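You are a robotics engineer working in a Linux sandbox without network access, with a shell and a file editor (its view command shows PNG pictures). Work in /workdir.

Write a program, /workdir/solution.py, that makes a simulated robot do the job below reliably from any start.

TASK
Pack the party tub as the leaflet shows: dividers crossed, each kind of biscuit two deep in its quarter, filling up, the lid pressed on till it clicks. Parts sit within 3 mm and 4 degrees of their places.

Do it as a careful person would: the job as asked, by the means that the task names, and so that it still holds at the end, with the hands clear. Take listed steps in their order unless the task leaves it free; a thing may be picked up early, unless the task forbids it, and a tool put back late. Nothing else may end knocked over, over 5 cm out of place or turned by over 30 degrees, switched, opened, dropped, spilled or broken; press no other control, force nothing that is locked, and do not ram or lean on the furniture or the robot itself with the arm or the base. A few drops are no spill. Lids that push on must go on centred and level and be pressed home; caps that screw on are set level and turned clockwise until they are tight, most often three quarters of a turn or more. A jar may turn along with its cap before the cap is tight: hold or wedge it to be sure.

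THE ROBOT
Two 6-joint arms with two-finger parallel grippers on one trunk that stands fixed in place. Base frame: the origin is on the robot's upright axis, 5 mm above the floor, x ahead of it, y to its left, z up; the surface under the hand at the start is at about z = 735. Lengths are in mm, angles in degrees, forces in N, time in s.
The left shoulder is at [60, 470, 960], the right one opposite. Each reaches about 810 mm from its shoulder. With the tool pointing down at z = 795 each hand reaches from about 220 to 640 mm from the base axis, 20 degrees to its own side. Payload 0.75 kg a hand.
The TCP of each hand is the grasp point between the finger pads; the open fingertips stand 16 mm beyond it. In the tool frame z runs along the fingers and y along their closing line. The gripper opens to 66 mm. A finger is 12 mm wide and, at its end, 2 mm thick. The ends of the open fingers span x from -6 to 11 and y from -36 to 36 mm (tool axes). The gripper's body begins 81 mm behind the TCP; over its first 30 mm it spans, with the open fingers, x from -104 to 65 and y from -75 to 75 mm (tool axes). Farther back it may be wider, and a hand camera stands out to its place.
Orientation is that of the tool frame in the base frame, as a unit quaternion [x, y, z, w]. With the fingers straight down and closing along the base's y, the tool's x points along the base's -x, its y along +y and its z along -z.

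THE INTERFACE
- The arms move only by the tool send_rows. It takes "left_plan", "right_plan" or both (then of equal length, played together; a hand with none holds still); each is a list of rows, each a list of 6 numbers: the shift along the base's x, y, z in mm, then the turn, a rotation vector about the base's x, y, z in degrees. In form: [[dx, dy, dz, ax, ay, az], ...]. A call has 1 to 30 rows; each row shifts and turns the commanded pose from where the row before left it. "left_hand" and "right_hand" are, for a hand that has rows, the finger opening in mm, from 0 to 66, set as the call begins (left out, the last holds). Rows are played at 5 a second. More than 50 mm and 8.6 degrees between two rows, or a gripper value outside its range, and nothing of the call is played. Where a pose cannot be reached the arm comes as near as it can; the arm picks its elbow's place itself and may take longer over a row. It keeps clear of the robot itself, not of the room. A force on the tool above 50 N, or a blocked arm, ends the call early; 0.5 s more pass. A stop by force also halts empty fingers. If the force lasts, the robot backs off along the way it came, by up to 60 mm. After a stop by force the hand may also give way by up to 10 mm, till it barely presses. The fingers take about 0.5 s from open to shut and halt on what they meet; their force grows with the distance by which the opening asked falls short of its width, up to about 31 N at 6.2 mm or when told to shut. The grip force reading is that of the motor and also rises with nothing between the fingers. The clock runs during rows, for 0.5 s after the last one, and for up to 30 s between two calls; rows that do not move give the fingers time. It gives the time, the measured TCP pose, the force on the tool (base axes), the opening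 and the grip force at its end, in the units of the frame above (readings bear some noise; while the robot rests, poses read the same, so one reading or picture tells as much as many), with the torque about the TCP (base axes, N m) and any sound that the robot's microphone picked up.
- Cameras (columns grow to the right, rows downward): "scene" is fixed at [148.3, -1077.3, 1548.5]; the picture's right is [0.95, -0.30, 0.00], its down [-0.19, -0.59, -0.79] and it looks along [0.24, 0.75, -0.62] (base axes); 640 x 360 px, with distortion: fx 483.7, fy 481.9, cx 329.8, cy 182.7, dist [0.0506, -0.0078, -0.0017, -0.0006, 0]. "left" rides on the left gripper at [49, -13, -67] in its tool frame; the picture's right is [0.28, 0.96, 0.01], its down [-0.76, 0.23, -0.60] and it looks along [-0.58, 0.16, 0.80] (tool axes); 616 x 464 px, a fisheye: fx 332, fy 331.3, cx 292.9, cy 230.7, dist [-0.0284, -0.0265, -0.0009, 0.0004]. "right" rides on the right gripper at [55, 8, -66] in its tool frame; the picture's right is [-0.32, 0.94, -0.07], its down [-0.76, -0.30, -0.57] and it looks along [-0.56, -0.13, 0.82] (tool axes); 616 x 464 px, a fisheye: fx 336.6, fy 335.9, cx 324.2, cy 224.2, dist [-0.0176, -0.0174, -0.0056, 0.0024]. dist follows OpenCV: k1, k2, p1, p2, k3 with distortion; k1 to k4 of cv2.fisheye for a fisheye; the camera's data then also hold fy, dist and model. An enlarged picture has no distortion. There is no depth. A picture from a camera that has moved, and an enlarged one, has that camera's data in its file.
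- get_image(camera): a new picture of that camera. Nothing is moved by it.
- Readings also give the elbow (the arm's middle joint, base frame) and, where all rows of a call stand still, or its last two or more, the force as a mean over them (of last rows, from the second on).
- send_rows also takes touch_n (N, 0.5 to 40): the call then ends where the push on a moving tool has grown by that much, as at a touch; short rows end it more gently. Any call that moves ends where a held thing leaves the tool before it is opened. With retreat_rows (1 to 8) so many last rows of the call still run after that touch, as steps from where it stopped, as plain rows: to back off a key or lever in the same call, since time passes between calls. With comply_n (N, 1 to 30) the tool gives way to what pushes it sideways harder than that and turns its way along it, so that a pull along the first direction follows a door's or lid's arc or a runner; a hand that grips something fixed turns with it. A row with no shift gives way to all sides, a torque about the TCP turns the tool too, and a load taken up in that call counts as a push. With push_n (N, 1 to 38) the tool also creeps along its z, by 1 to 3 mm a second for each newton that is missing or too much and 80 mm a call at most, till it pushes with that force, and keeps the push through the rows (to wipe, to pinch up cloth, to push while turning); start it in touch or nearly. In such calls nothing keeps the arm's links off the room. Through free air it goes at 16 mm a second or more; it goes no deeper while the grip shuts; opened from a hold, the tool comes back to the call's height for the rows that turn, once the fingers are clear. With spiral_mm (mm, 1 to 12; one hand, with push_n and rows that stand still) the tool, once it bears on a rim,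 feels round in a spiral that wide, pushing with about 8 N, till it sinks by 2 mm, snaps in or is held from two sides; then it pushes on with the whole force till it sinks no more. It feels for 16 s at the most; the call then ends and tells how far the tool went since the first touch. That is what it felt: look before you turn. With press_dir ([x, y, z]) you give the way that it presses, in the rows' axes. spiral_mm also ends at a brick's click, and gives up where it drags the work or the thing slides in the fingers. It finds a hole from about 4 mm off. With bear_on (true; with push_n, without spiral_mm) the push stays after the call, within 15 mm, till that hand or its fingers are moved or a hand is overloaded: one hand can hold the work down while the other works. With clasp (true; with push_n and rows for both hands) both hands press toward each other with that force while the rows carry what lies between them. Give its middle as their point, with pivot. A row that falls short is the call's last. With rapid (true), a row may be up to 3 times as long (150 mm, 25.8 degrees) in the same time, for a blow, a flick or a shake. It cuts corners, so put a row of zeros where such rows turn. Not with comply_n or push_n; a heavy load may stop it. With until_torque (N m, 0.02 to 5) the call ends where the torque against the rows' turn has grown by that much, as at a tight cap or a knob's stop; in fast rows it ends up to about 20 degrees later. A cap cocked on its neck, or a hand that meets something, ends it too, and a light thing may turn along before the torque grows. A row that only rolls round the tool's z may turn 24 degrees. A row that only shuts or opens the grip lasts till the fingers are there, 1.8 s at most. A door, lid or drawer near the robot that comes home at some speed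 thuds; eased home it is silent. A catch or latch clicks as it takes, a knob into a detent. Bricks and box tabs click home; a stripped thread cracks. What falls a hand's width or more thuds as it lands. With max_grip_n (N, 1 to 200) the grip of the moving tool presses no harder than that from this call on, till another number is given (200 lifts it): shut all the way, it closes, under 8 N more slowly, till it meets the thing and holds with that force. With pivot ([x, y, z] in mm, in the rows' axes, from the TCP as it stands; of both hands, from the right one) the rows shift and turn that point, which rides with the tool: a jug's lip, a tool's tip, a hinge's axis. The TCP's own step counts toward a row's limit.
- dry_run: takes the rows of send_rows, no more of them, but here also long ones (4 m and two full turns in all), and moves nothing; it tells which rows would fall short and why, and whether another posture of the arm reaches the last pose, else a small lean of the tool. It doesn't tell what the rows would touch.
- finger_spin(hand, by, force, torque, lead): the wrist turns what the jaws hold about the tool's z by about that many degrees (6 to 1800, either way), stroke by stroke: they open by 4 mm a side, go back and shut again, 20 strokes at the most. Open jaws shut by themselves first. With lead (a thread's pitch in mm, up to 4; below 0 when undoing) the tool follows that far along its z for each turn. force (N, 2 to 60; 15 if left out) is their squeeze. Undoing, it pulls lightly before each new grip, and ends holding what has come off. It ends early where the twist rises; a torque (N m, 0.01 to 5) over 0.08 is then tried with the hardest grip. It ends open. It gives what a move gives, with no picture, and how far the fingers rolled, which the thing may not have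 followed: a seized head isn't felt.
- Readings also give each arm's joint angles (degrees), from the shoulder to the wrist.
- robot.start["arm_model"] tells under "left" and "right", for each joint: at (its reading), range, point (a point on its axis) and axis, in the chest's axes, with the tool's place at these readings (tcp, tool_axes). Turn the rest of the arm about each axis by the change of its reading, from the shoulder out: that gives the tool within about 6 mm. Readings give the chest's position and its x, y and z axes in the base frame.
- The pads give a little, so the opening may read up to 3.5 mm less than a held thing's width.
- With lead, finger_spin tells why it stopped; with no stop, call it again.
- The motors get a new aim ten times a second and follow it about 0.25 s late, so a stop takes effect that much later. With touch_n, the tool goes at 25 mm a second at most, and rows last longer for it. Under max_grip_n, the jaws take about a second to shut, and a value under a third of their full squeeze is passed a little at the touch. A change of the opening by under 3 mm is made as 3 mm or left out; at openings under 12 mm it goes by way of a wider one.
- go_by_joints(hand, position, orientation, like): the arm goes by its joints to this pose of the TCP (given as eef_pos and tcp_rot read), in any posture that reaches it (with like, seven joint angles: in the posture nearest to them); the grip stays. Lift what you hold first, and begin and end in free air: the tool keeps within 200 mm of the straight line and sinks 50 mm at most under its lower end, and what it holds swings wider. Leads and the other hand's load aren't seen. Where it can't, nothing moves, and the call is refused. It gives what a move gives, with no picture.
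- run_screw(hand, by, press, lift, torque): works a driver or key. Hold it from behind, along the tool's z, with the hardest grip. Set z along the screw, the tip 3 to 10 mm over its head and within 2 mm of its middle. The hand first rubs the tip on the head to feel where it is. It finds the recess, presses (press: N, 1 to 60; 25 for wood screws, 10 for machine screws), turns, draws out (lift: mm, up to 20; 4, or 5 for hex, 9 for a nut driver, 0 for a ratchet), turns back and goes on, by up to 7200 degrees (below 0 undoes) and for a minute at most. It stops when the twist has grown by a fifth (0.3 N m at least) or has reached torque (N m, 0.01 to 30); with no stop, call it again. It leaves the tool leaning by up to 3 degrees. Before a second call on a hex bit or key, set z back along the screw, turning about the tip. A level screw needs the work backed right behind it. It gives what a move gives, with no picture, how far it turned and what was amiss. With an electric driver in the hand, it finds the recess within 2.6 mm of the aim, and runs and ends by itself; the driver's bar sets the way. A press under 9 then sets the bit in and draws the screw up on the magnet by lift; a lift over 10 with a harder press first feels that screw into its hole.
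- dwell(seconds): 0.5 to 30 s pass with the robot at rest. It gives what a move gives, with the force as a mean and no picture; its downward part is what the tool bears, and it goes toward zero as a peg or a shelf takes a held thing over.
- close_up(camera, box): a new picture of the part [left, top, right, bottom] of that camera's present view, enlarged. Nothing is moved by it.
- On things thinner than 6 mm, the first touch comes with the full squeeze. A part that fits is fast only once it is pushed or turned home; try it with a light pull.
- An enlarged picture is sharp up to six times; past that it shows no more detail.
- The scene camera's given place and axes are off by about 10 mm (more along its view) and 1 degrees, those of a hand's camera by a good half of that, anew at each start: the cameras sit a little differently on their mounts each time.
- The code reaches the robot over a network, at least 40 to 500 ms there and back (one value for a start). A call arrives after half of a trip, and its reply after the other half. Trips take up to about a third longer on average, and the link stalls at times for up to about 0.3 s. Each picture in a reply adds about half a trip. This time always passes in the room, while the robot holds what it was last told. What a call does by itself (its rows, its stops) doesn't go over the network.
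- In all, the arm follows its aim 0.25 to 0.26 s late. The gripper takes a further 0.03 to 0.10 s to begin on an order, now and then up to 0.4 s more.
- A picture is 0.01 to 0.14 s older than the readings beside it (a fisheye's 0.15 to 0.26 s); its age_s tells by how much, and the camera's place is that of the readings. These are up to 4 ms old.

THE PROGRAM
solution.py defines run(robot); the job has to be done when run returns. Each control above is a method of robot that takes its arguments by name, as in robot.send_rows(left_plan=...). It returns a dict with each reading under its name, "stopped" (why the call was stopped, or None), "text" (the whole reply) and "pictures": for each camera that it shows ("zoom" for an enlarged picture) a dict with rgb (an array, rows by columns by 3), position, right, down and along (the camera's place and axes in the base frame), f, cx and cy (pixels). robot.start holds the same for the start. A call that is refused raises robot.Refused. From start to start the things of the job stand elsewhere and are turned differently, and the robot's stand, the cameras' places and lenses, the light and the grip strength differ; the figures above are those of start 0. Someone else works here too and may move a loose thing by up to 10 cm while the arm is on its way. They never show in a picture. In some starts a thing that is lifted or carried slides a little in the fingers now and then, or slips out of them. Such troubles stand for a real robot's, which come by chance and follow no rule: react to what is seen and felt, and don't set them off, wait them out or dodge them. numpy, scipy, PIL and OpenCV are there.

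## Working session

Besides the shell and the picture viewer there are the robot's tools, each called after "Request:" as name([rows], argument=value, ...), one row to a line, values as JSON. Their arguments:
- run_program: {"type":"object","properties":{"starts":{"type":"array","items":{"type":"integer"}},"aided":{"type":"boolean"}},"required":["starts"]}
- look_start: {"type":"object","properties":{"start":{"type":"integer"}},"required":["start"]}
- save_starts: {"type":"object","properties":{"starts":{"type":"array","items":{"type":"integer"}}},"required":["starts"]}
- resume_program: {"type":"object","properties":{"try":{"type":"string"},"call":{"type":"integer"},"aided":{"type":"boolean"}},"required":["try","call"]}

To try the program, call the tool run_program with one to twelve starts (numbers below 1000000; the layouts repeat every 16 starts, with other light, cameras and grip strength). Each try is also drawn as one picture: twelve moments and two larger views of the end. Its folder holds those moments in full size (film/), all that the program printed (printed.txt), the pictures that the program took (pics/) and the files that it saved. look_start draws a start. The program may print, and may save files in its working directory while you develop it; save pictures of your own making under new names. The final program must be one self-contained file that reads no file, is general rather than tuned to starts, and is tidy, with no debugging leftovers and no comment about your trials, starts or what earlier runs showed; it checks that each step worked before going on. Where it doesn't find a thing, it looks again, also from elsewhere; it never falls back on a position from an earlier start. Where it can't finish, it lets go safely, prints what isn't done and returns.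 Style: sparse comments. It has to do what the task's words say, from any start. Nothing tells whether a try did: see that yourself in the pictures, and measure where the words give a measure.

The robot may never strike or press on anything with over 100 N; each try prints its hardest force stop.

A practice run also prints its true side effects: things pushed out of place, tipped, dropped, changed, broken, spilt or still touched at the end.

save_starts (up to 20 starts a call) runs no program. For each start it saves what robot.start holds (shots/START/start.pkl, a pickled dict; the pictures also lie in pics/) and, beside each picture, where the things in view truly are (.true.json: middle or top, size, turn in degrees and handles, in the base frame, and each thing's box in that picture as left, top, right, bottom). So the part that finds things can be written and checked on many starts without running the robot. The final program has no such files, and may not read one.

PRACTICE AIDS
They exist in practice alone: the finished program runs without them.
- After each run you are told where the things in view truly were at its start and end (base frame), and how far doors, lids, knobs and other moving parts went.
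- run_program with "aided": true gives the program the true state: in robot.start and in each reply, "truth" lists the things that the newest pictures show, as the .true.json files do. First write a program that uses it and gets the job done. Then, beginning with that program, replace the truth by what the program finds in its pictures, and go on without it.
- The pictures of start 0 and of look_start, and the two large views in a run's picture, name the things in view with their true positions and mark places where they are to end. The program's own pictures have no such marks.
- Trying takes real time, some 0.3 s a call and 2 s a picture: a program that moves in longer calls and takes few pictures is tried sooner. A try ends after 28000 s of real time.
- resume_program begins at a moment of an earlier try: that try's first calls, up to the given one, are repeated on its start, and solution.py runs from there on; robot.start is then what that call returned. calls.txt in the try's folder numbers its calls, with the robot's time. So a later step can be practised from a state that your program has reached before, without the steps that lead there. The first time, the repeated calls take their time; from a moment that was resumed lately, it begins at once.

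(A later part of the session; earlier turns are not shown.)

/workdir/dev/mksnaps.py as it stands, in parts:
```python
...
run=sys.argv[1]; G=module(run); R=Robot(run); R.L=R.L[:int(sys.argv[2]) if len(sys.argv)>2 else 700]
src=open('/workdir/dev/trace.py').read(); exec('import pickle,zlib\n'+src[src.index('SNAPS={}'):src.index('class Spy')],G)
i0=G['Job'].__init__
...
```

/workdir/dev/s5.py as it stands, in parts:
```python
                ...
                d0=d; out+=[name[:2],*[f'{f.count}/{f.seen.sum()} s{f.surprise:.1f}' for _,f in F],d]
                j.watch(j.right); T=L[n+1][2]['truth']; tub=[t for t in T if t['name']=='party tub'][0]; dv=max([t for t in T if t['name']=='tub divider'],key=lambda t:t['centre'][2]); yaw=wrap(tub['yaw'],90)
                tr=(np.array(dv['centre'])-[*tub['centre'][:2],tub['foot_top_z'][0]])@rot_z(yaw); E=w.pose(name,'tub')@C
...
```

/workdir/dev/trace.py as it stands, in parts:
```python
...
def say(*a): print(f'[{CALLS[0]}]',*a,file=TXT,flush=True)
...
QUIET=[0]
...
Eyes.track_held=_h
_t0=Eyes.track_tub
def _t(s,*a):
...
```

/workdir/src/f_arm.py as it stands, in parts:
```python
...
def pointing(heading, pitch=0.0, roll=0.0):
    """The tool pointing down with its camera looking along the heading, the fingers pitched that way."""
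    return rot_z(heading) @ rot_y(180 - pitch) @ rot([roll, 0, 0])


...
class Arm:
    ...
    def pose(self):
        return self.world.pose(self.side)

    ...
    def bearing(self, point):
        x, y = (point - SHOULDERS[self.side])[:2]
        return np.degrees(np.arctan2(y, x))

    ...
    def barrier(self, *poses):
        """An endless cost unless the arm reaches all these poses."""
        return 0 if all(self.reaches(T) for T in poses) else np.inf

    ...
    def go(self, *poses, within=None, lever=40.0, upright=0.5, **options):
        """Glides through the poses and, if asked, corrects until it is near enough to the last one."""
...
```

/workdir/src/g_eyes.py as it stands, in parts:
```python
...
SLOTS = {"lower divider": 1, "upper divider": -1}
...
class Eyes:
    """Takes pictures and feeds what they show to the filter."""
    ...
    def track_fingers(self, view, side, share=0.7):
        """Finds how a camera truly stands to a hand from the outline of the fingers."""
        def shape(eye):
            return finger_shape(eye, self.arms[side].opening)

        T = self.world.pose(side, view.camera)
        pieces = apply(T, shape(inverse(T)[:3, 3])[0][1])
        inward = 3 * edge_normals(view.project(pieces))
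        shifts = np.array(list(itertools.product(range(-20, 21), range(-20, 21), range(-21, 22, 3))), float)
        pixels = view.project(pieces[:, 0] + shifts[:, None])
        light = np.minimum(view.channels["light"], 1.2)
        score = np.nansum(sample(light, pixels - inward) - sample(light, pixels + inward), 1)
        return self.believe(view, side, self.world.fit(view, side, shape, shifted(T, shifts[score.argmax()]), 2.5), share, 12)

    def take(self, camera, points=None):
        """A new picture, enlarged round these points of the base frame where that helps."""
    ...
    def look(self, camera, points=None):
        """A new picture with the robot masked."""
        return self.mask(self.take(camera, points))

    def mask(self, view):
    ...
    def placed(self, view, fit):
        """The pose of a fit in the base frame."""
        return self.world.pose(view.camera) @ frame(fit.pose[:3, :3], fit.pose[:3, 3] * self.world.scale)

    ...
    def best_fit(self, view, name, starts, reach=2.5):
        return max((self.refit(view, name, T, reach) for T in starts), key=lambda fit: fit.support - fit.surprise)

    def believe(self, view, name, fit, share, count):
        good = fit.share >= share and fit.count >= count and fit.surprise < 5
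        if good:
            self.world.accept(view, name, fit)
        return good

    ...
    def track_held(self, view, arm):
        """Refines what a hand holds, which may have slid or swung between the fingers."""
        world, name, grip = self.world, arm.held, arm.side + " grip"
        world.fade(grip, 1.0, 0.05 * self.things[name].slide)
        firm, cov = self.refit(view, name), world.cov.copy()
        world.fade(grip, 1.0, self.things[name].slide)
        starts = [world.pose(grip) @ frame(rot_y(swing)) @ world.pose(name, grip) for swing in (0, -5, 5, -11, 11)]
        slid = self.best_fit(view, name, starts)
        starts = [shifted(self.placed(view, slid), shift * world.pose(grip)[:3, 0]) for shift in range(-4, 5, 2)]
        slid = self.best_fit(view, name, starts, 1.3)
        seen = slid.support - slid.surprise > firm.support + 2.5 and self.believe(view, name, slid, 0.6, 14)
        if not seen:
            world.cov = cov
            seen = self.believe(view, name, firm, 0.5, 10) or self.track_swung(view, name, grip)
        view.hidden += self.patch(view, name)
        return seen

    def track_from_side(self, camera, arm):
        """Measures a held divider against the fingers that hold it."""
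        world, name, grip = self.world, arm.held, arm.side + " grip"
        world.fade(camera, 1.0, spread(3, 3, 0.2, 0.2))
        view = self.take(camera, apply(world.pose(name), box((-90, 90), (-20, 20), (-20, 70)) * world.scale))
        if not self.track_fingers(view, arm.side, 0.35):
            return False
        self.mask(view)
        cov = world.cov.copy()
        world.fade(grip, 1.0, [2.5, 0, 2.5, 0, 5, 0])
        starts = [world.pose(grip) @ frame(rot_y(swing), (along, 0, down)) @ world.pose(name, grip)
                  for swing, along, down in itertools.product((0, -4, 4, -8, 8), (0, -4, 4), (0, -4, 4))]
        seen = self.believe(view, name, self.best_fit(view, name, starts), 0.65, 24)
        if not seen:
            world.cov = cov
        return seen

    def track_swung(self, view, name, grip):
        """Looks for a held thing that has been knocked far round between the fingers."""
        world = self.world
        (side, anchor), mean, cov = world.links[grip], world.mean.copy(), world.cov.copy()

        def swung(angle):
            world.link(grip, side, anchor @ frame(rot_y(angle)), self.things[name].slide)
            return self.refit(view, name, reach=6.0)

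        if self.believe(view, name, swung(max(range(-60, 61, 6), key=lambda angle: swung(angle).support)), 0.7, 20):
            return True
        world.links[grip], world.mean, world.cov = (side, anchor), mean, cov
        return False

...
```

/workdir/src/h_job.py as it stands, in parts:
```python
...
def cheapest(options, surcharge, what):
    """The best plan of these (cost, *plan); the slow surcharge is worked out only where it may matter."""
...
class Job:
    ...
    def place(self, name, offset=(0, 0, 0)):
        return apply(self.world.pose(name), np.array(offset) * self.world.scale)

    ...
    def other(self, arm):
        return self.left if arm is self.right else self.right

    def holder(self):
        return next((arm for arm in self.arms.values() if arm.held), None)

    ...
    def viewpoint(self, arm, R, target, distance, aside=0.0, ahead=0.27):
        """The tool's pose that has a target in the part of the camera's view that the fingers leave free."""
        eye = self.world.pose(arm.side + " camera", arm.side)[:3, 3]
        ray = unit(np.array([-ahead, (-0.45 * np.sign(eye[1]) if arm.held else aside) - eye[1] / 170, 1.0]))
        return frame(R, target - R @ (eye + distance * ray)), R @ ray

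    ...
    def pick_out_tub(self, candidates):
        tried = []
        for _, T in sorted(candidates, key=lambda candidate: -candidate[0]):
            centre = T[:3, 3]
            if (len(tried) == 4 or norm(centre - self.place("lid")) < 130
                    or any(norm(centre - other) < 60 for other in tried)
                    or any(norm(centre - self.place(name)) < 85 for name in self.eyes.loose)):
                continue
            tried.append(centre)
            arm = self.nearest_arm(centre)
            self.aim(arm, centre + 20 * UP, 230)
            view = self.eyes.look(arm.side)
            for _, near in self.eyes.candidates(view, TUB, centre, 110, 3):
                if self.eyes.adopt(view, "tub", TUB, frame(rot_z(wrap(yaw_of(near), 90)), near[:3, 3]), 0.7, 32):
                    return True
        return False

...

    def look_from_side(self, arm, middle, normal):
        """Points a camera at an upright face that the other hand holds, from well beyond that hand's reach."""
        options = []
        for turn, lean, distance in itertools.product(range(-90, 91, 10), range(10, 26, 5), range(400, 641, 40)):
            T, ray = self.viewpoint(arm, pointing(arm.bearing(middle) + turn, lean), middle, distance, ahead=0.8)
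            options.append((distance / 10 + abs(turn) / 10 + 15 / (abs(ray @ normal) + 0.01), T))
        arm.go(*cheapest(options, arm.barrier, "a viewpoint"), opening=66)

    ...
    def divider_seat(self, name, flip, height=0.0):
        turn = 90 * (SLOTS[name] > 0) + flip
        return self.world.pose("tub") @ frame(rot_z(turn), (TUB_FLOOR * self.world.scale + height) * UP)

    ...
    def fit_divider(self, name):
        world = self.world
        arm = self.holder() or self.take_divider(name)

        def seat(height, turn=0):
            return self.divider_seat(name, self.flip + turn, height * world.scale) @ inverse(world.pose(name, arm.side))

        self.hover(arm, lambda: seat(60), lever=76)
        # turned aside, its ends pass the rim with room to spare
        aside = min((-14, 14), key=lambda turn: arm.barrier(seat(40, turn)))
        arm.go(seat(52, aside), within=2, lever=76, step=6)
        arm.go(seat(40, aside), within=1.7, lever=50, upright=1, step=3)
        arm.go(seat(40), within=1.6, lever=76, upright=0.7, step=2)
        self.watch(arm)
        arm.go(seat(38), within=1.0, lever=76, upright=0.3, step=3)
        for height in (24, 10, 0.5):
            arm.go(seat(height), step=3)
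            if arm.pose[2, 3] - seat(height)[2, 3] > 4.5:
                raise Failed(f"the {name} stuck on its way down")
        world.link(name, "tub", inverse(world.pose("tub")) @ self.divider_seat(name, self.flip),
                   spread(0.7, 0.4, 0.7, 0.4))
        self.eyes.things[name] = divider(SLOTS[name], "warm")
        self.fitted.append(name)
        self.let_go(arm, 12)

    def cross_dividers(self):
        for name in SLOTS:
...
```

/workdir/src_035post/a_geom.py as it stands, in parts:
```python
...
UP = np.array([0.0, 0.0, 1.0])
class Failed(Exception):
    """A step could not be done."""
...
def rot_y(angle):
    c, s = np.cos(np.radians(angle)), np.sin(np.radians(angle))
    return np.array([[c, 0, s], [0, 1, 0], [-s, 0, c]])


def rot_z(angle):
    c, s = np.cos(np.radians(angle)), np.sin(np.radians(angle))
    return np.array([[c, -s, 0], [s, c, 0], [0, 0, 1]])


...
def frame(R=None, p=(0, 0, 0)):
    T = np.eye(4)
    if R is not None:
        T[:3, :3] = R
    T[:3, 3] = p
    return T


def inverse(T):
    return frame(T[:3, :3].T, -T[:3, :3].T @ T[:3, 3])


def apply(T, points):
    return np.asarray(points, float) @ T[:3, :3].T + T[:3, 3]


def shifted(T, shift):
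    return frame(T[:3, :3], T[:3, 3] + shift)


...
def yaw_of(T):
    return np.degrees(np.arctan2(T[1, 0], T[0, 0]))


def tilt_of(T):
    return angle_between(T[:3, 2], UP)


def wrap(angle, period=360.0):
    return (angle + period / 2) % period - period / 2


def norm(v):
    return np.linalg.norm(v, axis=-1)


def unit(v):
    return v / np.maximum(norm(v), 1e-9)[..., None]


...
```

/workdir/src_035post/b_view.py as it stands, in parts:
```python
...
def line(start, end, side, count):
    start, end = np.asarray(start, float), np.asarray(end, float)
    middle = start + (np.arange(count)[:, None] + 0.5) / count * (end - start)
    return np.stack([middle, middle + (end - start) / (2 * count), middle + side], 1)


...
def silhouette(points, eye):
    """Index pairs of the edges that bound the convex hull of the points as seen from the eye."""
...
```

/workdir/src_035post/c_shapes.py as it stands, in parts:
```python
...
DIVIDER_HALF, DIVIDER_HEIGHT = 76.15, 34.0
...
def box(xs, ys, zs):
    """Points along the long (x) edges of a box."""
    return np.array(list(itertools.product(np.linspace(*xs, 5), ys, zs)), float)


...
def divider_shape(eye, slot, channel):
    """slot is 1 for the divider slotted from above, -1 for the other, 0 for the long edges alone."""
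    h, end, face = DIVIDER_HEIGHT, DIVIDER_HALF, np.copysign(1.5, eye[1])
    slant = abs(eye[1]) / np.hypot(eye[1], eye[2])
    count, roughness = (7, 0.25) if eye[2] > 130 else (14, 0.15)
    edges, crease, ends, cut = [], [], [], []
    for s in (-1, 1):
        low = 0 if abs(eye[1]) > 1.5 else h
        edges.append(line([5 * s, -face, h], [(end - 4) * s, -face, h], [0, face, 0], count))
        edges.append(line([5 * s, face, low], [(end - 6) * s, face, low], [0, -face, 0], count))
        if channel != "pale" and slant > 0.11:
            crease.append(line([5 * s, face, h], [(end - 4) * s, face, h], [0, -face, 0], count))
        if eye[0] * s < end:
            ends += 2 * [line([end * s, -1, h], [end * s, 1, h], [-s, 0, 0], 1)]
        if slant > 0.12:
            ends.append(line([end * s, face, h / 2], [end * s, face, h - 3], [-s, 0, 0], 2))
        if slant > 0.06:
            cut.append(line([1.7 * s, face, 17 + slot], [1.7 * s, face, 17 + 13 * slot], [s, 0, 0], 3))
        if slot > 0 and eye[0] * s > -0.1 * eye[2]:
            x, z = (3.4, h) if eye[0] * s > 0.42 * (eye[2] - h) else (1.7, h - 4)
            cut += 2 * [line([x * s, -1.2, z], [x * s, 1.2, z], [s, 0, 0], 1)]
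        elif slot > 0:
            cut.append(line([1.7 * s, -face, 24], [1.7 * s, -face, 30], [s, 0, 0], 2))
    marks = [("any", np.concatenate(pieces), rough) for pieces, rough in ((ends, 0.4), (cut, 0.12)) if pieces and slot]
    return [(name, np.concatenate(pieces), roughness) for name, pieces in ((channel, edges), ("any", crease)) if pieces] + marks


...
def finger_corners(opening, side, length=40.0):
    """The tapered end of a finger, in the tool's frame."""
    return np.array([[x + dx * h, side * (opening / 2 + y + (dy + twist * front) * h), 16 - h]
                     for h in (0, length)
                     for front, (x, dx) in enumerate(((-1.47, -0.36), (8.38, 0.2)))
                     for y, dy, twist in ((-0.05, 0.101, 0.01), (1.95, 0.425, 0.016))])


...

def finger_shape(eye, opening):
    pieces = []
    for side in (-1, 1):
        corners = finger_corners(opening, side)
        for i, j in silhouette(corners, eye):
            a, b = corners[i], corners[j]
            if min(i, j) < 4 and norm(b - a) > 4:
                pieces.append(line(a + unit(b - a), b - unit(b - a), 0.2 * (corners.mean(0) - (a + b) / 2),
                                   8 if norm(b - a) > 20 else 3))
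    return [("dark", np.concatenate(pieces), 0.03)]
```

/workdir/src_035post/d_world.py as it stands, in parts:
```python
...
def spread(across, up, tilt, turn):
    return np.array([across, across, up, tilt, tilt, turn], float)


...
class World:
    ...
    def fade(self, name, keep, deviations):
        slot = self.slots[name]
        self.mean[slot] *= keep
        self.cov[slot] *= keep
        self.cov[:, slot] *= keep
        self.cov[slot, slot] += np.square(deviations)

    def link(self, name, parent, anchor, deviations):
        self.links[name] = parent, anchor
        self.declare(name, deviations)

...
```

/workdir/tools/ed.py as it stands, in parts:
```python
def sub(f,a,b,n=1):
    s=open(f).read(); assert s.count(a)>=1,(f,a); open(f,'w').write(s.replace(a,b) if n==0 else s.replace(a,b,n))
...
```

View /workdir/view/a.png

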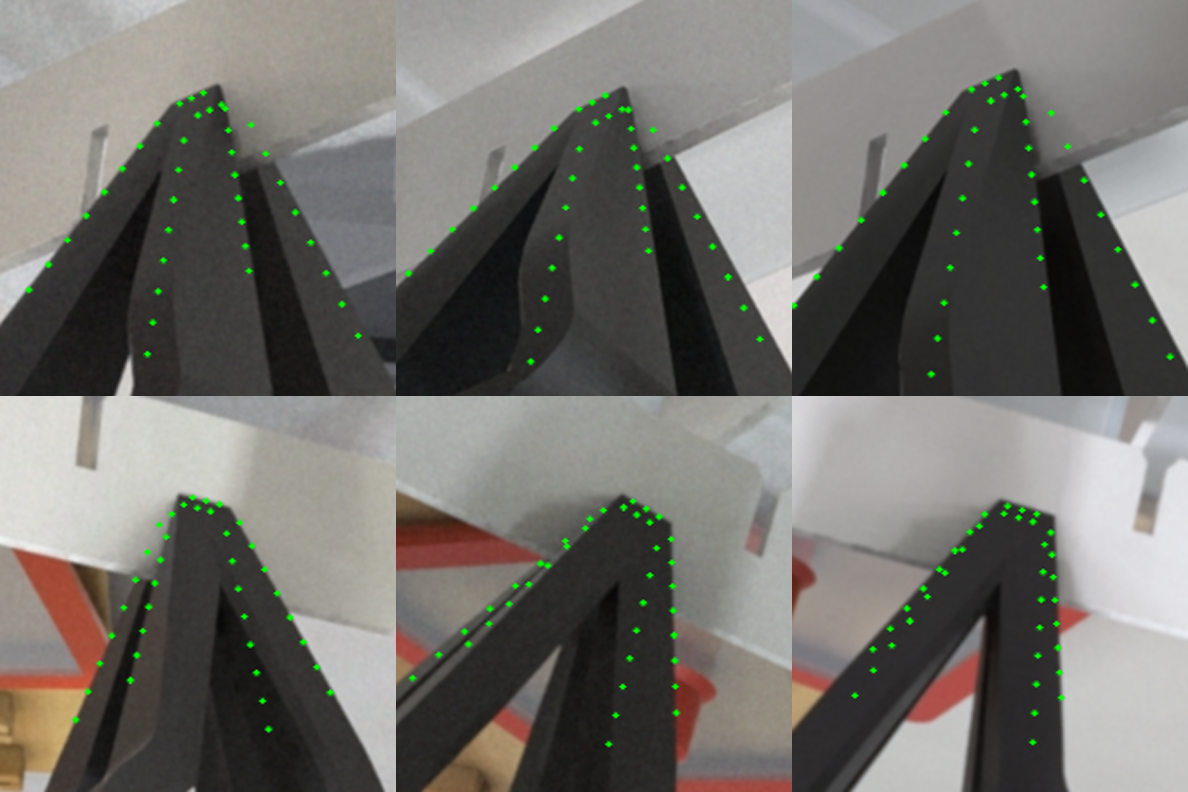

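```bash
cd /workdir && python3 - <<'E'
import sys; sys.path.insert(0,'tools')
from ed import *
f='src/c_shapes.py'
sub(f,'''def finger_shape(eye, opening):
    pieces = []
    for side in (-1, 1):
''','''def finger_shape(eye, opening):
    """From the side, the near finger hides the other."""
    pieces, between = [], abs(eye[1]) < 40
    for side in (-1, 1) if between else [np.sign(eye[1])]:
''')
sub(f,'np.concatenate(pieces), 0.03)]','np.concatenate(pieces), 0.03 if between else 0.5)]')
f='src/g_eyes.py'
sub(f,'2.5), share, 12)','2.5), share, 8)')
sub(f,'(0, -4, 4, -8, 8), (0, -4, 4), (0, -4, 4))]\n','''(0, -4, 4, -8, 8), (0,), (0, -4, 4))]
        starts = [shifted(self.placed(view, self.best_fit(view, name, starts)), shift * world.pose(grip)[:3, 0]) for shift in range(-6, 7, 2)]
''')
sub(f,'''        starts = [shifted(self.placed(view, self.best_fit(view, name, starts)), shift''','''        T = self.placed(view, self.best_fit(view, name, starts))
        starts = [shifted(T, shift''')
sub(f,'seen = self.believe(view, name, self.best_fit(view, name, starts), 0.65, 24)','seen = self.believe(view, name, self.best_fit(view, name, starts, 1.3), 0.65, 24)')
E
export OMP_NUM_THREADS=1 OPENBLAS_NUM_THREADS=1; (python3 dev/s5.py 69 72 83 84 >/tmp/a & python3 dev/s5.py 86 87 97 98 >/tmp/b; wait); cat /tmp/a /tmp/b | sed -E 's/ +/ /g'
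```

```text
69 49 lo 14/19 s0.8 42/46 s1.3 [-0.0 2.5 -5.8] err [ 0.1 0.2 0.9] tilt 5.6/6 . . .
69 53 lo 14/19 s0.9 43/47 s1.0 [ 0.9 -1.0 -0.3] err [ 0.3 0.1 0.4] tilt 0.5/1 . . .
69 59 lo 14/19 s0.9 40/47 s1.1 [ 1.1 -0.6 -0.5] err [-0.1 -0.8 0.8] tilt 0.2/1 . . .
69 87 up 19/19 s1.3 44/48 s0.7 [-0.1 -0.5 -1.2] err [ 1.1 -0.2 -0.6] tilt 1.1/1 . . .
69 93 up 19/19 s1.3 42/48 s0.6 [-0.0 -0.5 -1.2] err [ 0.8 0.7 -0.5] tilt 1.2/2 . . .
72 47 lo 8/19 s0.8 42/44 s1.1 [-0.5 -0.4 0.3] err [-0.0 -0.1 0.9] tilt 0.2/0 True [ 2.8 -2.6 0.1] True [ 1.0 -1.2 0.1] True [-2.2 1.6 -0.2]
72 54 lo 9/19 s2.2 44/44 s2.8 [-4.6 4.0 -0.1] err [-2.0 -0.0 3.3] tilt 0.1/0 True [ 3.9 -0.0 -0.4] . True [-0.7 0.2 -0.1]
72 86 up 14/19 s1.3 42/46 s1.0 [-0.0 -0.5 -1.0] err [-0.7 1.0 0.1] tilt 0.7/0 . . .
72 92 up 14/19 s1.3 41/46 s0.9 [ 0.1 -0.6 -0.8] err [-0.4 0.5 0.6] tilt 0.5/0 . . .
83 50 lo 14/19 s0.6 43/48 s0.8 [ 0.8 -0.6 -0.2] err [ 0.4 0.7 -1.2] tilt 0.1/0 . . .
83 61 lo 14/19 s0.7 43/48 s0.8 [ 0.7 -0.6 -0.4] err [-0.4 0.5 -0.6] tilt 0.5/1 . . .
83 92 up 19/19 s1.1 41/46 s0.9 [-0.3 0.3 0.2] err [ 0.5 0.7 -0.0] tilt 0.6/0 . . .
83 99 up 19/19 s1.0 42/46 s0.6 [-0.6 -0.2 -0.1] err [ 1.0 0.1 -0.2] tilt 0.4/0 . . .
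84 49 lo 9/19 s3.7 34/47 s2.6 [ 3.1 4.6 -0.1] err [ 2.9 0.0 2.0] tilt 0.7/0 True [ 4.1 -0.3 0.2] True [ 3.4 -0.7 0.2] True [-6.7 0.4 -0.1]
84 57 lo 9/19 s3.5 44/48 s3.2 [ 6.1 3.2 -0.0] err [ 3.6 -0.0 0.8] tilt 0.5/0 . True [-9.6 0.5 0.1] True [-4.5 0.2 -0.1]
84 87 up 14/19 s1.4 42/45 s0.8 [-0.3 0.2 -1.2] err [ 0.6 -0.2 -2.2] tilt 1.2/0 . . .
84 95 up 14/19 s1.4 43/45 s0.8 [-0.3 0.1 -0.9] err [ 0.7 0.0 -1.9] tilt 0.8/0 . . .
0.6645631790161133
86 46 lo 11/19 s5.6 [ 0.0 0.0 0.0] err [-0.7 0.4 0.2] tilt 0.3/1 False [ 4.0 -3.3 0.0] False [ 0.7 -4.9 5.0] False [-4.2 4.6 -7.0]
86 52 lo 12/19 s5.3 [ 0.0 0.0 0.0] err [-0.1 0.2 0.5] tilt 0.2/1 False [ 4.0 -3.3 0.0] False [ 0.7 -4.9 5.0] False [-4.2 4.6 -7.0]
86 85 up 14/19 s0.9 44/45 s1.1 [-0.0 -0.4 -0.5] err [ 0.3 0.9 -0.4] tilt 0.2/0 . . .
86 91 up 14/19 s1.0 44/45 s1.2 [ 0.1 -0.6 -0.5] err [ 1.1 0.1 0.1] tilt 0.5/0 . . .
87 47 lo 8/19 s0.6 34/36 s0.8 [ 0.2 -0.1 0.0] err [ 0.4 -0.3 -0.5] tilt 0.1/0 True [ 3.0 -2.5 0.2] True [ 1.0 -1.1 0.1] True [-2.3 1.6 -0.2]
87 54 lo 9/19 s1.8 31/36 s2.2 [-3.7 3.0 -0.1] err [-0.4 -0.3 0.4] tilt 0.1/0 False [ 7.7 -6.3 0.1] . True [-0.9 0.2 -0.1]
87 83 up 14/19 s1.1 40/45 s1.1 [ 0.1 -0.4 -0.9] err [ 0.7 -0.0 -0.9] tilt 1.1/0 . . .
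87 89 up 14/19 s1.0 39/45 s0.4 [-0.2 -0.2 -0.8] err [ 1.1 0.2 -1.2] tilt 0.7/0 True [ 3.3 0.1 -0.0] . .
97 48 lo 9/19 s2.4 30/41 s4.0 [-5.3 4.9 -0.9] err [-2.4 -0.1 -0.6] tilt 2.7/1 False [ 9.3 -8.2 0.9] True [-1.9 -0.0 -1.2] True [-2.3 1.3 -0.2]
97 56 lo 9/19 s2.6 34/42 s3.6 [-4.7 6.3 -1.0] err [-0.1 -0.2 0.4] tilt 1.3/1 False [ 8.7 -9.6 1.0] . True [-3.7 -0.0 -0.2]
97 88 up 14/19 s1.0 45/46 s0.8 [-0.0 -0.1 -0.7] err [-0.2 -0.4 -0.8] tilt 0.7/0 . . .
97 95 up 14/19 s1.0 43/46 s0.8 [-0.1 -0.0 -0.9] err [ 0.3 0.2 -0.4] tilt 0.8/0 . . .
98 49 lo 10/19 s6.8 [ 0.0 0.0 0.0] err [-0.2 0.9 -0.3] tilt 0.4/0 False [ 4.0 -3.3 0.0] False [ 0.7 -5.0 5.0] False [-4.2 4.6 -7.0]
98 56 lo 14/19 s0.5 15/16 s0.2 [ 0.0 -0.0 0.0] err [ 0.4 0.3 -0.3] tilt 0.3/0 False [ 4.0 -3.3 0.0] False [ 0.7 -5.0 5.0] False [-4.2 4.6 -7.0]
98 84 up 14/19 s1.1 45/46 s0.7 [-0.2 0.1 -0.9] err [ 0.0 0.2 -1.1] tilt 0.8/0 . . .
98 92 up 14/19 s1.1 45/46 s0.8 [-0.1 -0.1 -0.9] err [ 0.9 0.4 -1.1] tilt 0.7/0 . . .
0.7223806381225586
```

```bash
cd /workdir && python3 - <<'E'
import sys; sys.path.insert(0,'tools')
from ed import *
f='src/c_shapes.py'
between(f,'def finger_shape(',None,'''def finger_shape(eye, opening):
    """Seen from the side, the two fingers merge into one wedge."""
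    pieces, fingers, apart = [], [finger_corners(opening, side) for side in (-1, 1)], abs(eye[1]) < 40
    for corners in fingers if apart else [np.concatenate(fingers)]:
        for i, j in silhouette(corners, eye):
            a, b = corners[i], corners[j]
            if max(a[2], b[2]) > 0 and norm(b - a) > 4:
                pieces.append(line(a + unit(b - a), b - unit(b - a), 0.2 * (corners.mean(0) - (a + b) / 2),
                                   8 if norm(b - a) > 20 else 3))
    return [("dark", np.concatenate(pieces), 0.03 if apart else 0.5)]
''')
sub(f,'[end * s, face, h - 3], [-s, 0, 0], 2))','[end * s, face, h - 3], [-s, 0, 0], 2 + 2 * (slant > 0.45)))')
f='src/g_eyes.py'
sub(f,'self.track_fingers(view, arm.side, 0.35)','self.track_fingers(view, arm.side, 0.5)')
E
export OMP_NUM_THREADS=1 OPENBLAS_NUM_THREADS=1; (python3 dev/s5.py 69 72 83 84 >/tmp/a & python3 dev/s5.py 86 87 97 98 >/tmp/b; wait); cat /tmp/a /tmp/b | sed -E 's/ +/ /g'
```

```text
69 49 lo 18/22 s0.9 46/50 s1.4 [ 0.1 2.4 -6.0] err [-0.1 0.2 0.9] tilt 5.7/6 . . .
69 53 lo 18/19 s1.0 45/50 s1.0 [ 1.1 -1.1 -0.5] err [ 0.2 0.0 0.4] tilt 0.6/1 . . .
69 59 lo 18/19 s1.0 43/51 s1.1 [ 1.2 -0.7 -0.7] err [-0.2 -0.9 0.8] tilt 0.2/1 . . .
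69 87 up 19/19 s1.3 46/52 s0.8 [-0.2 -0.5 -1.2] err [ 1.0 -0.2 -0.6] tilt 1.1/1 . . .
69 93 up 19/19 s1.3 48/52 s0.7 [-0.1 -0.5 -1.2] err [ 0.7 0.7 -0.5] tilt 1.2/2 . . .
72 47 lo 16/22 s0.9 46/48 s1.3 [-0.2 -0.5 0.1] err [ 0.3 -0.3 0.3] tilt 0.4/0 . . .
72 54 lo 18/22 s1.0 42/44 s1.5 [ 1.0 -0.8 0.1] err [ 0.4 -0.2 0.7] tilt 0.7/0 . . .
72 86 up 21/22 s1.3 46/50 s1.1 [ 0.2 -0.5 -0.5] err [-0.6 1.0 0.0] tilt 0.6/0 . . .
72 92 up 19/19 s1.2 46/50 s1.3 [ 0.0 -0.7 -0.7] err [-0.5 0.5 0.4] tilt 0.5/0 . . .
83 50 lo 17/19 s0.6 46/52 s0.9 [ 0.9 -0.7 -0.4] err [ 0.2 0.7 -1.3] tilt 0.2/0 . . .
83 61 lo 17/19 s0.7 47/52 s0.9 [ 0.9 -0.7 -0.6] err [-0.5 0.5 -0.7] tilt 0.8/1 . . .
83 92 up 16/19 s0.8 44/50 s0.8 [-0.1 -0.0 -0.0] err [ 0.5 0.7 -0.2] tilt 0.4/0 . . .
83 99 up 18/19 s1.0 47/50 s0.7 [-0.8 -0.1 -0.3] err [ 0.9 0.1 -0.2] tilt 0.4/0 . . .
84 49 lo 17/19 s2.1 43/50 s1.3 [ 0.7 -0.7 -0.1] err [-0.2 0.3 -1.2] tilt 0.2/0 . . .
84 57 lo 17/19 s2.1 46/50 s1.0 [ 1.1 -0.7 -0.2] err [ 0.1 0.1 -0.7] tilt 0.4/0 . . .
84 87 up 16/19 s1.4 46/49 s0.9 [-0.4 0.0 -1.2] err [ 0.6 -0.1 -2.4] tilt 1.0/0 . . .
84 95 up 21/22 s1.5 47/49 s0.9 [-0.1 -0.0 -0.5] err [ 0.7 0.0 -1.9] tilt 0.6/0 . . .
0.7893550395965576
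86 46 lo 18/19 s0.4 24/33 s0.6 [ 1.1 -0.2 -0.4] err [-0.8 0.3 -0.0] tilt 0.7/1 . . True [-1.0 0.1 -0.8]
86 52 lo 18/19 s0.4 26/34 s0.5 [ 1.1 -0.0 -0.5] err [ 0.0 0.1 -0.0] tilt 0.4/1 . . .
86 85 up 14/19 s0.7 48/49 s1.1 [ 0.0 -0.4 -0.3] err [ 0.3 0.9 -0.5] tilt 0.2/0 . . .
86 91 up 15/19 s0.8 46/49 s1.2 [-0.1 -0.7 -0.5] err [ 1.1 0.1 -0.1] tilt 0.3/0 . . .
87 47 lo 17/19 s0.7 38/40 s0.9 [ 1.1 -0.6 -0.1] err [ 0.5 -0.2 -1.3] tilt 0.2/0 . . .
87 54 lo 17/19 s0.8 31/36 s0.9 [ 1.1 -0.6 0.0] err [ 0.1 -0.0 -1.5] tilt 0.4/0 . . .
87 83 up 17/19 s0.9 44/49 s1.2 [ 0.1 -0.5 -0.7] err [ 0.8 0.0 -1.1] tilt 1.0/0 . . .
87 89 up 21/22 s0.7 41/49 s0.5 [-0.2 -0.3 -0.5] err [ 1.1 0.2 -1.3] tilt 0.5/0 . . .
97 48 lo 17/19 s0.7 44/44 s1.0 [ 0.7 -0.3 -0.6] err [-1.1 0.6 -0.4] tilt 1.0/1 . . .
97 56 lo 18/19 s0.7 44/44 s0.9 [ 0.5 -0.0 -0.6] err [ 0.3 -0.2 -0.5] tilt 0.9/1 . . .
97 88 up 17/19 s0.9 49/50 s0.9 [-0.1 -0.2 -0.6] err [-0.2 -0.4 -0.9] tilt 0.6/0 . . .
97 95 up 17/19 s0.9 45/50 s0.9 [-0.2 -0.1 -0.8] err [ 0.3 0.3 -0.5] tilt 0.7/0 . . .
98 49 lo 18/19 s0.6 26/26 s1.2 [-0.4 0.4 -1.0] err [-0.4 0.8 0.0] tilt 0.8/0 . . .
98 56 lo 19/22 s0.7 15/16 s0.3 [ 0.0 -0.0 0.0] err [ 0.4 0.3 -0.3] tilt 0.2/0 False [ 4.0 -3.3 0.0] False [ 0.7 -5.0 5.0] False [-4.2 4.6 -7.0]
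98 84 up 18/19 s1.0 47/50 s0.9 [-0.3 0.0 -0.9] err [ 0.0 0.2 -1.3] tilt 0.7/0 . . .
98 92 up 18/19 s1.1 49/50 s1.1 [-0.4 -0.2 -0.8] err [ 0.8 0.5 -1.3] tilt 0.6/0 . . .
0.7664532661437988
```

```bash
cd /workdir && python3 - <<'E'
import sys; sys.path.insert(0,'tools')
from ed import *
f='src/g_eyes.py'
between(f,'    def track_from_side(','    def track_swung(','''    def slid_fit(self, view, name, grip):
        """The best fit of a held thing that may have slid or swung between the fingers."""
        world = self.world
        starts = [world.pose(grip) @ frame(rot_y(swing), drop * UP) @ world.pose(name, grip)
                  for swing in (0, -5, 5, -11, 11) for drop in (0, 4)]
        T = self.placed(view, self.best_fit(view, name, starts))
        return self.best_fit(view, name, [shifted(T, shift * world.pose(grip)[:3, 0]) for shift in range(-4, 5, 2)], 1.3)

    def track_from_side(self, camera, arm):
        """Measures a held divider against the fingers. The holder's own camera sees it only edge on."""
        world, name, grip = self.world, arm.held, arm.side + " grip"
        world.fade(camera, 1.0, spread(3, 3, 0.2, 0.2))
        view = self.take(camera, apply(world.pose(name), box((-90, 90), (-20, 20), (-20, 70)) * world.scale))
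        if self.track_fingers(view, arm.side, 0.5):
            cov = world.cov.copy()
            world.fade(grip, 1.0, [2.5, 0, 2.5, 0, 5, 0])
            if not self.believe(view, name, self.slid_fit(self.mask(view), name, grip), 0.65, 24):
                world.cov = cov

''')
between(f,'        starts = [world.pose(grip) @ frame(rot_y(swing)) @ world.pose(name, grip) for swing in (0, -5','        seen = slid.support','        slid = self.slid_fit(view, name, grip)\n')
sub(f,'"""Refines what a hand holds, which may have slid or swung between the fingers."""','"""Refines what a hand holds, and masks it."""')
f='src/h_job.py'
between(f,'    def look_from_side(','        view = self.eyes.look(arm.side)\n        if not self.eyes.track_held','''    def watch_from_side(self, holder):
        """Has the other hand look at the face of a divider over the tub, from well clear of the holder."""
        arm, seat, options = self.other(holder), self.divider_seat(holder.held, 0, 60), []
        for turn, lean, distance in itertools.product(range(-90, 91, 10), range(10, 26, 5), range(400, 641, 40)):
            T, ray = self.viewpoint(arm, pointing(arm.bearing(seat[:3, 3]) + turn, lean), seat[:3, 3], distance, ahead=0.8)
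            options.append((distance / 10 + abs(turn) / 10 + 15 / (abs(ray @ seat[:3, 1]) + 0.01)
                            + norm(T[:3, 3] - arm.pose[:3, 3]) / 40, T))
        arm.go(*cheapest(options, arm.barrier, "a viewpoint"), opening=66)
        self.eyes.track_from_side(arm.side, holder)

    def watch(self, arm):
        """Measures the held thing and the tub under it in one picture. Tells whether the tub is still there."""
        if arm.held in SLOTS and self.world.pose(arm.held, "tub")[2, 3] > 25:
            self.watch_from_side(arm)
''')
between(f,'        # turned aside, its ends pass','        world.link(name, "tub", inverse(world.pose("tub")) @ self.divider_seat','''        # turned aside, its ends pass the rim with room to spare
        sight = unit(self.left.tips - arm.tips)
        aside = min((-15, 15), key=lambda turn: arm.barrier(seat(40, turn)) - abs(seat(40, turn)[:3, 1] @ sight))
        arm.go(seat(52, aside), within=2, lever=76, step=6)
        arm.go(seat(40, aside), within=1.7, lever=50, upright=1, step=3)
        self.watch(arm)
        arm.go(seat(40, aside), seat(40), within=1.6, lever=76, upright=0.7, step=2)
        self.watch(arm)
        arm.go(seat(38), within=1.0, lever=76, upright=0.3, step=3)
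        for height in (24, 10, 0.5):
            arm.go(seat(height), step=3)
            if arm.pose[2, 3] - seat(height)[2, 3] > 4.5:
                raise Failed(f"the {name} stuck on its way down")
        world.fade("tub", 1.0, spread(2, 0, 0, 1))
        ends = [[end * DIVIDER_HALF, 0, 0] for end in (-1, 1)]
        if self.watch(arm) and abs(apply(inverse(self.divider_seat(name, 0)), self.place(name, ends))[:, 1]).max() > 3.5:
            raise Failed(f"the {name} has missed its ribs")
''')
f='dev/trace.py'
sub(f,'_t0=Eyes.track_tub','''_ts0=Eyes.track_from_side
def _ts(s,c,arm):
    QUIET[0]=1; _ts0(s,c,arm); QUIET[0]=0; say('   side',arm.held,'slide',s.world[arm.side+' grip'][[0,2,4]])
Eyes.track_from_side=_ts
_w00=Job.watch
def _w01(s,arm):
    r=_w00(s,arm); T=TRUTH['now'] or []; tub=[t for t in T if t['name']=='party tub']; ds=[t for t in T if t['name']=='tub divider']
    if arm.held in SLOTS:
        E=s.world.pose(arm.held,'tub'); o=[]
        if tub and ds:
            tub=tub[0]; yaw=wrap(tub['yaw'],90); d=min(ds,key=lambda t:norm(t['centre']-s.place(arm.held,17*UP))+50*((t['tilt']>90)!=(SLOTS[arm.held]<0)))
            o=[(np.array(d['centre'])-[*tub['centre'][:2],tub['foot_top_z'][0]])@rot_z(yaw),wrap(d['yaw']-yaw,90),d['tilt']]
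        say('   DIV',r,'ends',apply(inverse(s.divider_seat(arm.held,0)),s.place(arm.held,[[-76,0,0],[76,0,0]]))[:,1],apply(E,17*s.world.scale*UP),'%.1f %.1f'%(wrap(yaw_of(E),90),tilt_of(E)),'| true',*o)
    return r
Job.watch=_w01
_t0=Eyes.track_tub''')
E
sed -i 's/ok=j.eyes.track_from_side(\(.*\)); t=/ok=j.eyes.track_from_side(\1) or True; t=/; s/j.watch(j.right); T=/j.watch_from_side=lambda a:0; j.watch(j.right); T=/' dev/s5.py
export OMP_NUM_THREADS=1 OPENBLAS_NUM_THREADS=1; (python3 dev/s5.py 69 72 83 84 >/tmp/a & python3 dev/s5.py 86 87 97 98 >/tmp/b; wait); cat /tmp/a /tmp/b | sed -E 's/ +/ /g' | grep -v '\. \. \.$'
n=$(grep -n "take_lid" runs/036_start71/trace.txt | head -1 | sed 's/.*\[\([0-9]*\)\].*/\1/'); echo $n; W=170 tools/tr.sh 036_start71 $n $((n+75)) | grep -v " go "
```

```text
0.5530157089233398
86 46 lo 18/19 s0.4 24/33 s0.6 [ 1.1 -0.2 -0.4] err [-0.8 0.3 -0.0] tilt 0.7/1 . . True [-5.3 4.8 -6.6]
86 85 up 14/19 s0.7 48/49 s1.1 [ 0.0 -0.4 -0.3] err [ 0.3 0.9 -0.5] tilt 0.2/0 . . True [-0.4 0.9 2.2]
98 56 lo 19/22 s0.7 15/16 s0.3 [ 0.0 -0.0 0.0] err [ 0.4 0.3 -0.3] tilt 0.2/0 True [ 4.0 -3.3 0.0] True [ 0.7 -5.0 5.0] True [-4.2 4.6 -7.0]
0.5226233005523682
683

[683] fit right tub n48/49 0.98 s 0.9 =>  [-0.2 -0.3 0.2 -0.1 -0.2 -0.1] k 0.930
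[683] fit right lower divider n35/36 0.97 s 1.1 =>  [ 0.1 0.1 0.0 0.1 -0.1 0.1] k 0.930
[683] fit right upper divider n44/45 0.98 s 1.2 =>  [ 0.1 -0.1 -0.1 0.0 0.0 0.0] k 0.930
[683] fit right butter 11 n41/42 0.98 s 0.3 =>  [-0.0 0.0 0.1 0.0 -0.2 0.0] k 0.930
[683] fit right strawberry 7 n17/18 0.94 s 0.6 =>  [-0.1 0.1 0.1 -0.1 -0.2 -0.0] k 0.930
[683] fit right chocolate 12 n40/42 0.95 s 0.8 =>  [ 0.0 -0.1 -0.3 0.0 0.1 0.0] k 0.930
[683] fit right pandan 3 n42/42 1.00 s 0.2 =>  [-0.1 -0.2 0.1 -0.1 -0.1 -0.0] k 0.930
[683] TUB est bu [ 0.2 -1.1]; st [0.4 0.9]; ch [ 0.0 -0.6]; pa [ 0.2 -0.1] | true pa z15 [-0.3 0.3] t0; pa z4 [0.7 0.4] t0; ch z4 [-0.9 1.1] t0; ch z15 [-0.7 0.1] t0; st 
[683] == close_tub
[683] == set_lid
[683] == take_lid
[683] == locate right lid
[685] fit right lid n94/96 0.98 s 1.0 =>  [ 1.5 -0.5 -0.0 0.0 0.3 -0.0] k 0.930
[687] fit right lid n59/62 0.95 s 0.9 =>  [ 0.2 -0.0 0.8 -0.0 -0.0 0.0] k 0.930
[691] grip 0.0 200 -> 23.4 33.2
[691] close_on lid tips in thing [-1.3 0.0 14.8] pitch 0 depth 15.0 F 33.2
[691] == note_hold right lid
[693] == hover right
[694] STOPPED stopped in row 8 (right hand): the held thing left the tool; the commanded pose is now the measured one
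[694] !! press the lid on: the right arm was stopped: stopped in row 8 (right hand): the held thing left the tool; the commanded pose is now the measured one
[694] == recover
[694] == note_loss lid
[694] == close_tub
[694] == set_lid
[694] == take_lid
[694] == locate right lid
[696] fit right lid n19/90 0.21 s 1.7
[696] fit right lid n66/68 0.97 s 2.8 =>  [ 55.7 -15.6 -8.8 -10.6 -13.5 1.4] k 0.930
[699] fit right lid n57/61 0.93 s 0.7 =>  [-0.2 -0.5 0.5 -0.1 -0.0 -0.0] k 0.930
[702] grip 0.0 200 -> 23.4 33.5
[702] close_on lid tips in thing [ 0.1 0.2 13.8] pitch 17 depth 15.0 F 33.5
[702] == note_hold right lid
[704] == hover right
[706] fit right lid n31/34 0.91 s 0.4 =>  [ 0.1 0.1 0.3 0.1 -0.1 -0.0] k 0.930
[706] held lid True slide [ 0.0 0.0 0.0 0.0 -0.0 -0.0]
[706] fit right tub n128/203 0.63 s 4.0 =>  [-4.4 -4.6 0.2 0.3 -0.2 -0.9] k 0.930
[708] fit right lid n31/34 0.91 s 0.1 =>  [-0.0 0.0 0.0 0.0 -0.0 -0.0] k 0.930
[708] held lid True slide [-0.0 0.0 0.0 -0.0 -0.0 -0.0]
[708] fit right tub n131/203 0.65 s 0.9 =>  [-0.1 0.5 0.1 0.0 0.0 -0.3] k 0.930
[708] == hover right
[710] fit right lid n28/34 0.82 s 0.2 =>  [ 0.0 0.0 0.0 -0.0 0.0 -0.0] k 0.930
[710] held lid True slide [ 0.0 0.0 0.0 -0.0 -0.0 0.0]
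[710] fit right tub n121/173 0.70 s 1.0 =>  [-0.4 -0.8 -0.3 -0.1 -0.0 0.0] k 0.930
[713] grip 41.4 -> 41.4 0.0
[716] fit right lid n74/82 0.90 s 2.1 =>  [-1.1 -0.2 -5.3 0.2 3.4 0.0] k 0.930
[716] fit right tub n178/203 0.88 s 0.8 =>  [-1.8 0.0 -0.0 -0.0 -0.0 -0.1] k 0.930
[716] LID est False [-0.4 -0.4 7.0 -2.1 2.6 -0.1] | true [-3.0 -1.0 6.2] -2.0 3
[716] !! press the lid on: the lid lies askew on the tub
[716] == recover
[716] == close_tub
[716] == set_lid
[716] == take_lid
[716] == locate right lid
[718] fit right lid n93/98 0.95 s 0.6 =>  [ 0.4 0.3 -0.1 0.0 0.0 -0.0] k 0.930
[720] fit right lid n58/61 0.95 s 0.7 =>  [-0.1 0.6 0.5 -0.0 -0.1 -0.0] k 0.930
[723] grip 0.0 200 -> 23.4 33.5
[723] close_on lid tips in thing [-0.6 0.0 14.8] pitch 3 depth 15.0 F 33.5
[723] == note_hold right lid
[725] == hover right
[727] fit right lid n33/38 0.87 s 0.3 =>  [-0.3 -0.0 0.2 -0.2 -0.3 -0.3] k 0.930
[727] held lid True slide [-0.2 -0.0 0.1 -0.1 -0.3 -0.2]
[727] fit right tub n150/203 0.74 s 0.7 =>  [-0.8 0.5 -0.2 -0.0 0.0 -0.1] k 0.930
[727] == hover right
[729] fit right lid n32/37 0.86 s 0.6 =>  [-0.1 0.1 0.0 0.1 0.0 0.0] k 0.930
[729] held lid True slide [-0.3 0.0 0.1 -0.1 -0.2 -0.2]
[729] fit right tub n126/168 0.75 s 0.8 =>  [-0.2 0.2 -0.4 -0.0 0.1 -0.2] k 0.930
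[732] grip 41.4 -> 41.4 0.0
[735] fit right lid n74/84 0.88 s 1.9 =>  [-0.5 0.3 -4.7 0.4 3.1 0.3] k 0.930
[735] fit right tub n178/203 0.88 s 0.6 =>  [-0.7 0.1 0.3 -0.1 -0.0 0.1] k 0.930
[735] LID est False [ 0.1 0.1 6.6 -2.1 2.3 -0.0] | true [-2.0 -1.0 6.2] -2.0 3
[735] !! press the lid on: the lid lies askew on the tub
[735] == recover
[735] == close_tub
[735] == set_lid
[735] == take_lid
[735] == locate right lid
[737] fit right lid n92/97 0.95 s 0.5 =>  [ 0.4 -0.2 -0.1 0.1 0.1 0.0] k 0.930
[740] fit right lid n54/61 0.89 s 0.3 =>  [-0.2 0.2 0.2 -0.0 -0.0 -0.0] k 0.930
[743] grip 0.0 200 -> 23.4 32.7
[743] close_on lid tips in thing [ 0.3 -1.1 15.0] pitch 3 depth 15.0 F 32.7
[743] == note_hold right lid
[745] == hover right
[748] fit right lid n33/38 0.87 s 0.6 =>  [-0.2 0.0 0.3 0.2 -0.1 -0.1] k 0.930
[748] held lid True slide [-0.0 0.0 0.0 0.0 -0.0 -0.0]
[748] fit right tub n154/204 0.75 s 0.4 =>  [-0.3 0.2 -0.0 -0.0 0.0 -0.1] k 0.930
[748] == hover right
[750] fit right lid n34/38 0.89 s 0.2 =>  [-0.0 0.0 0.0 0.0 -0.0 -0.0] k 0.930
[750] held lid True slide [-0.0 0.0 0.0 0.0 -0.0 -0.0]
[750] fit right tub n122/170 0.72 s 0.6 =>  [ 0.0 0.1 -0.4 0.0 0.1 -0.1] k 0.930
[753] grip 41.4 -> 41.4 0.1
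[756] fit right lid n77/84 0.92 s 1.6 =>  [ 0.5 -0.6 -3.6 0.6 2.7 0.5] k 0.930
[756] fit right tub n176/203 0.87 s 0.6 =>  [-0.3 0.5 0.5 -0.1 -0.0 0.1] k 0.930
[756] LID est False [ 0.4 -0.7 6.0 -2.1 1.8 -0.2] | true [-1.0 -1.0 5.2] -2.0 3
[756] !! press the lid on: the lid lies askew on the tub
[756] == recover
[756] == close_tub
[756] == set_lid
[756] == take_lid
[756] == locate right lid
[758] fit right lid n92/98 0.94 s 0.8 =>  [ 0.5 0.1 -0.4 0.1 0.1 -0.0] k 0.930
```

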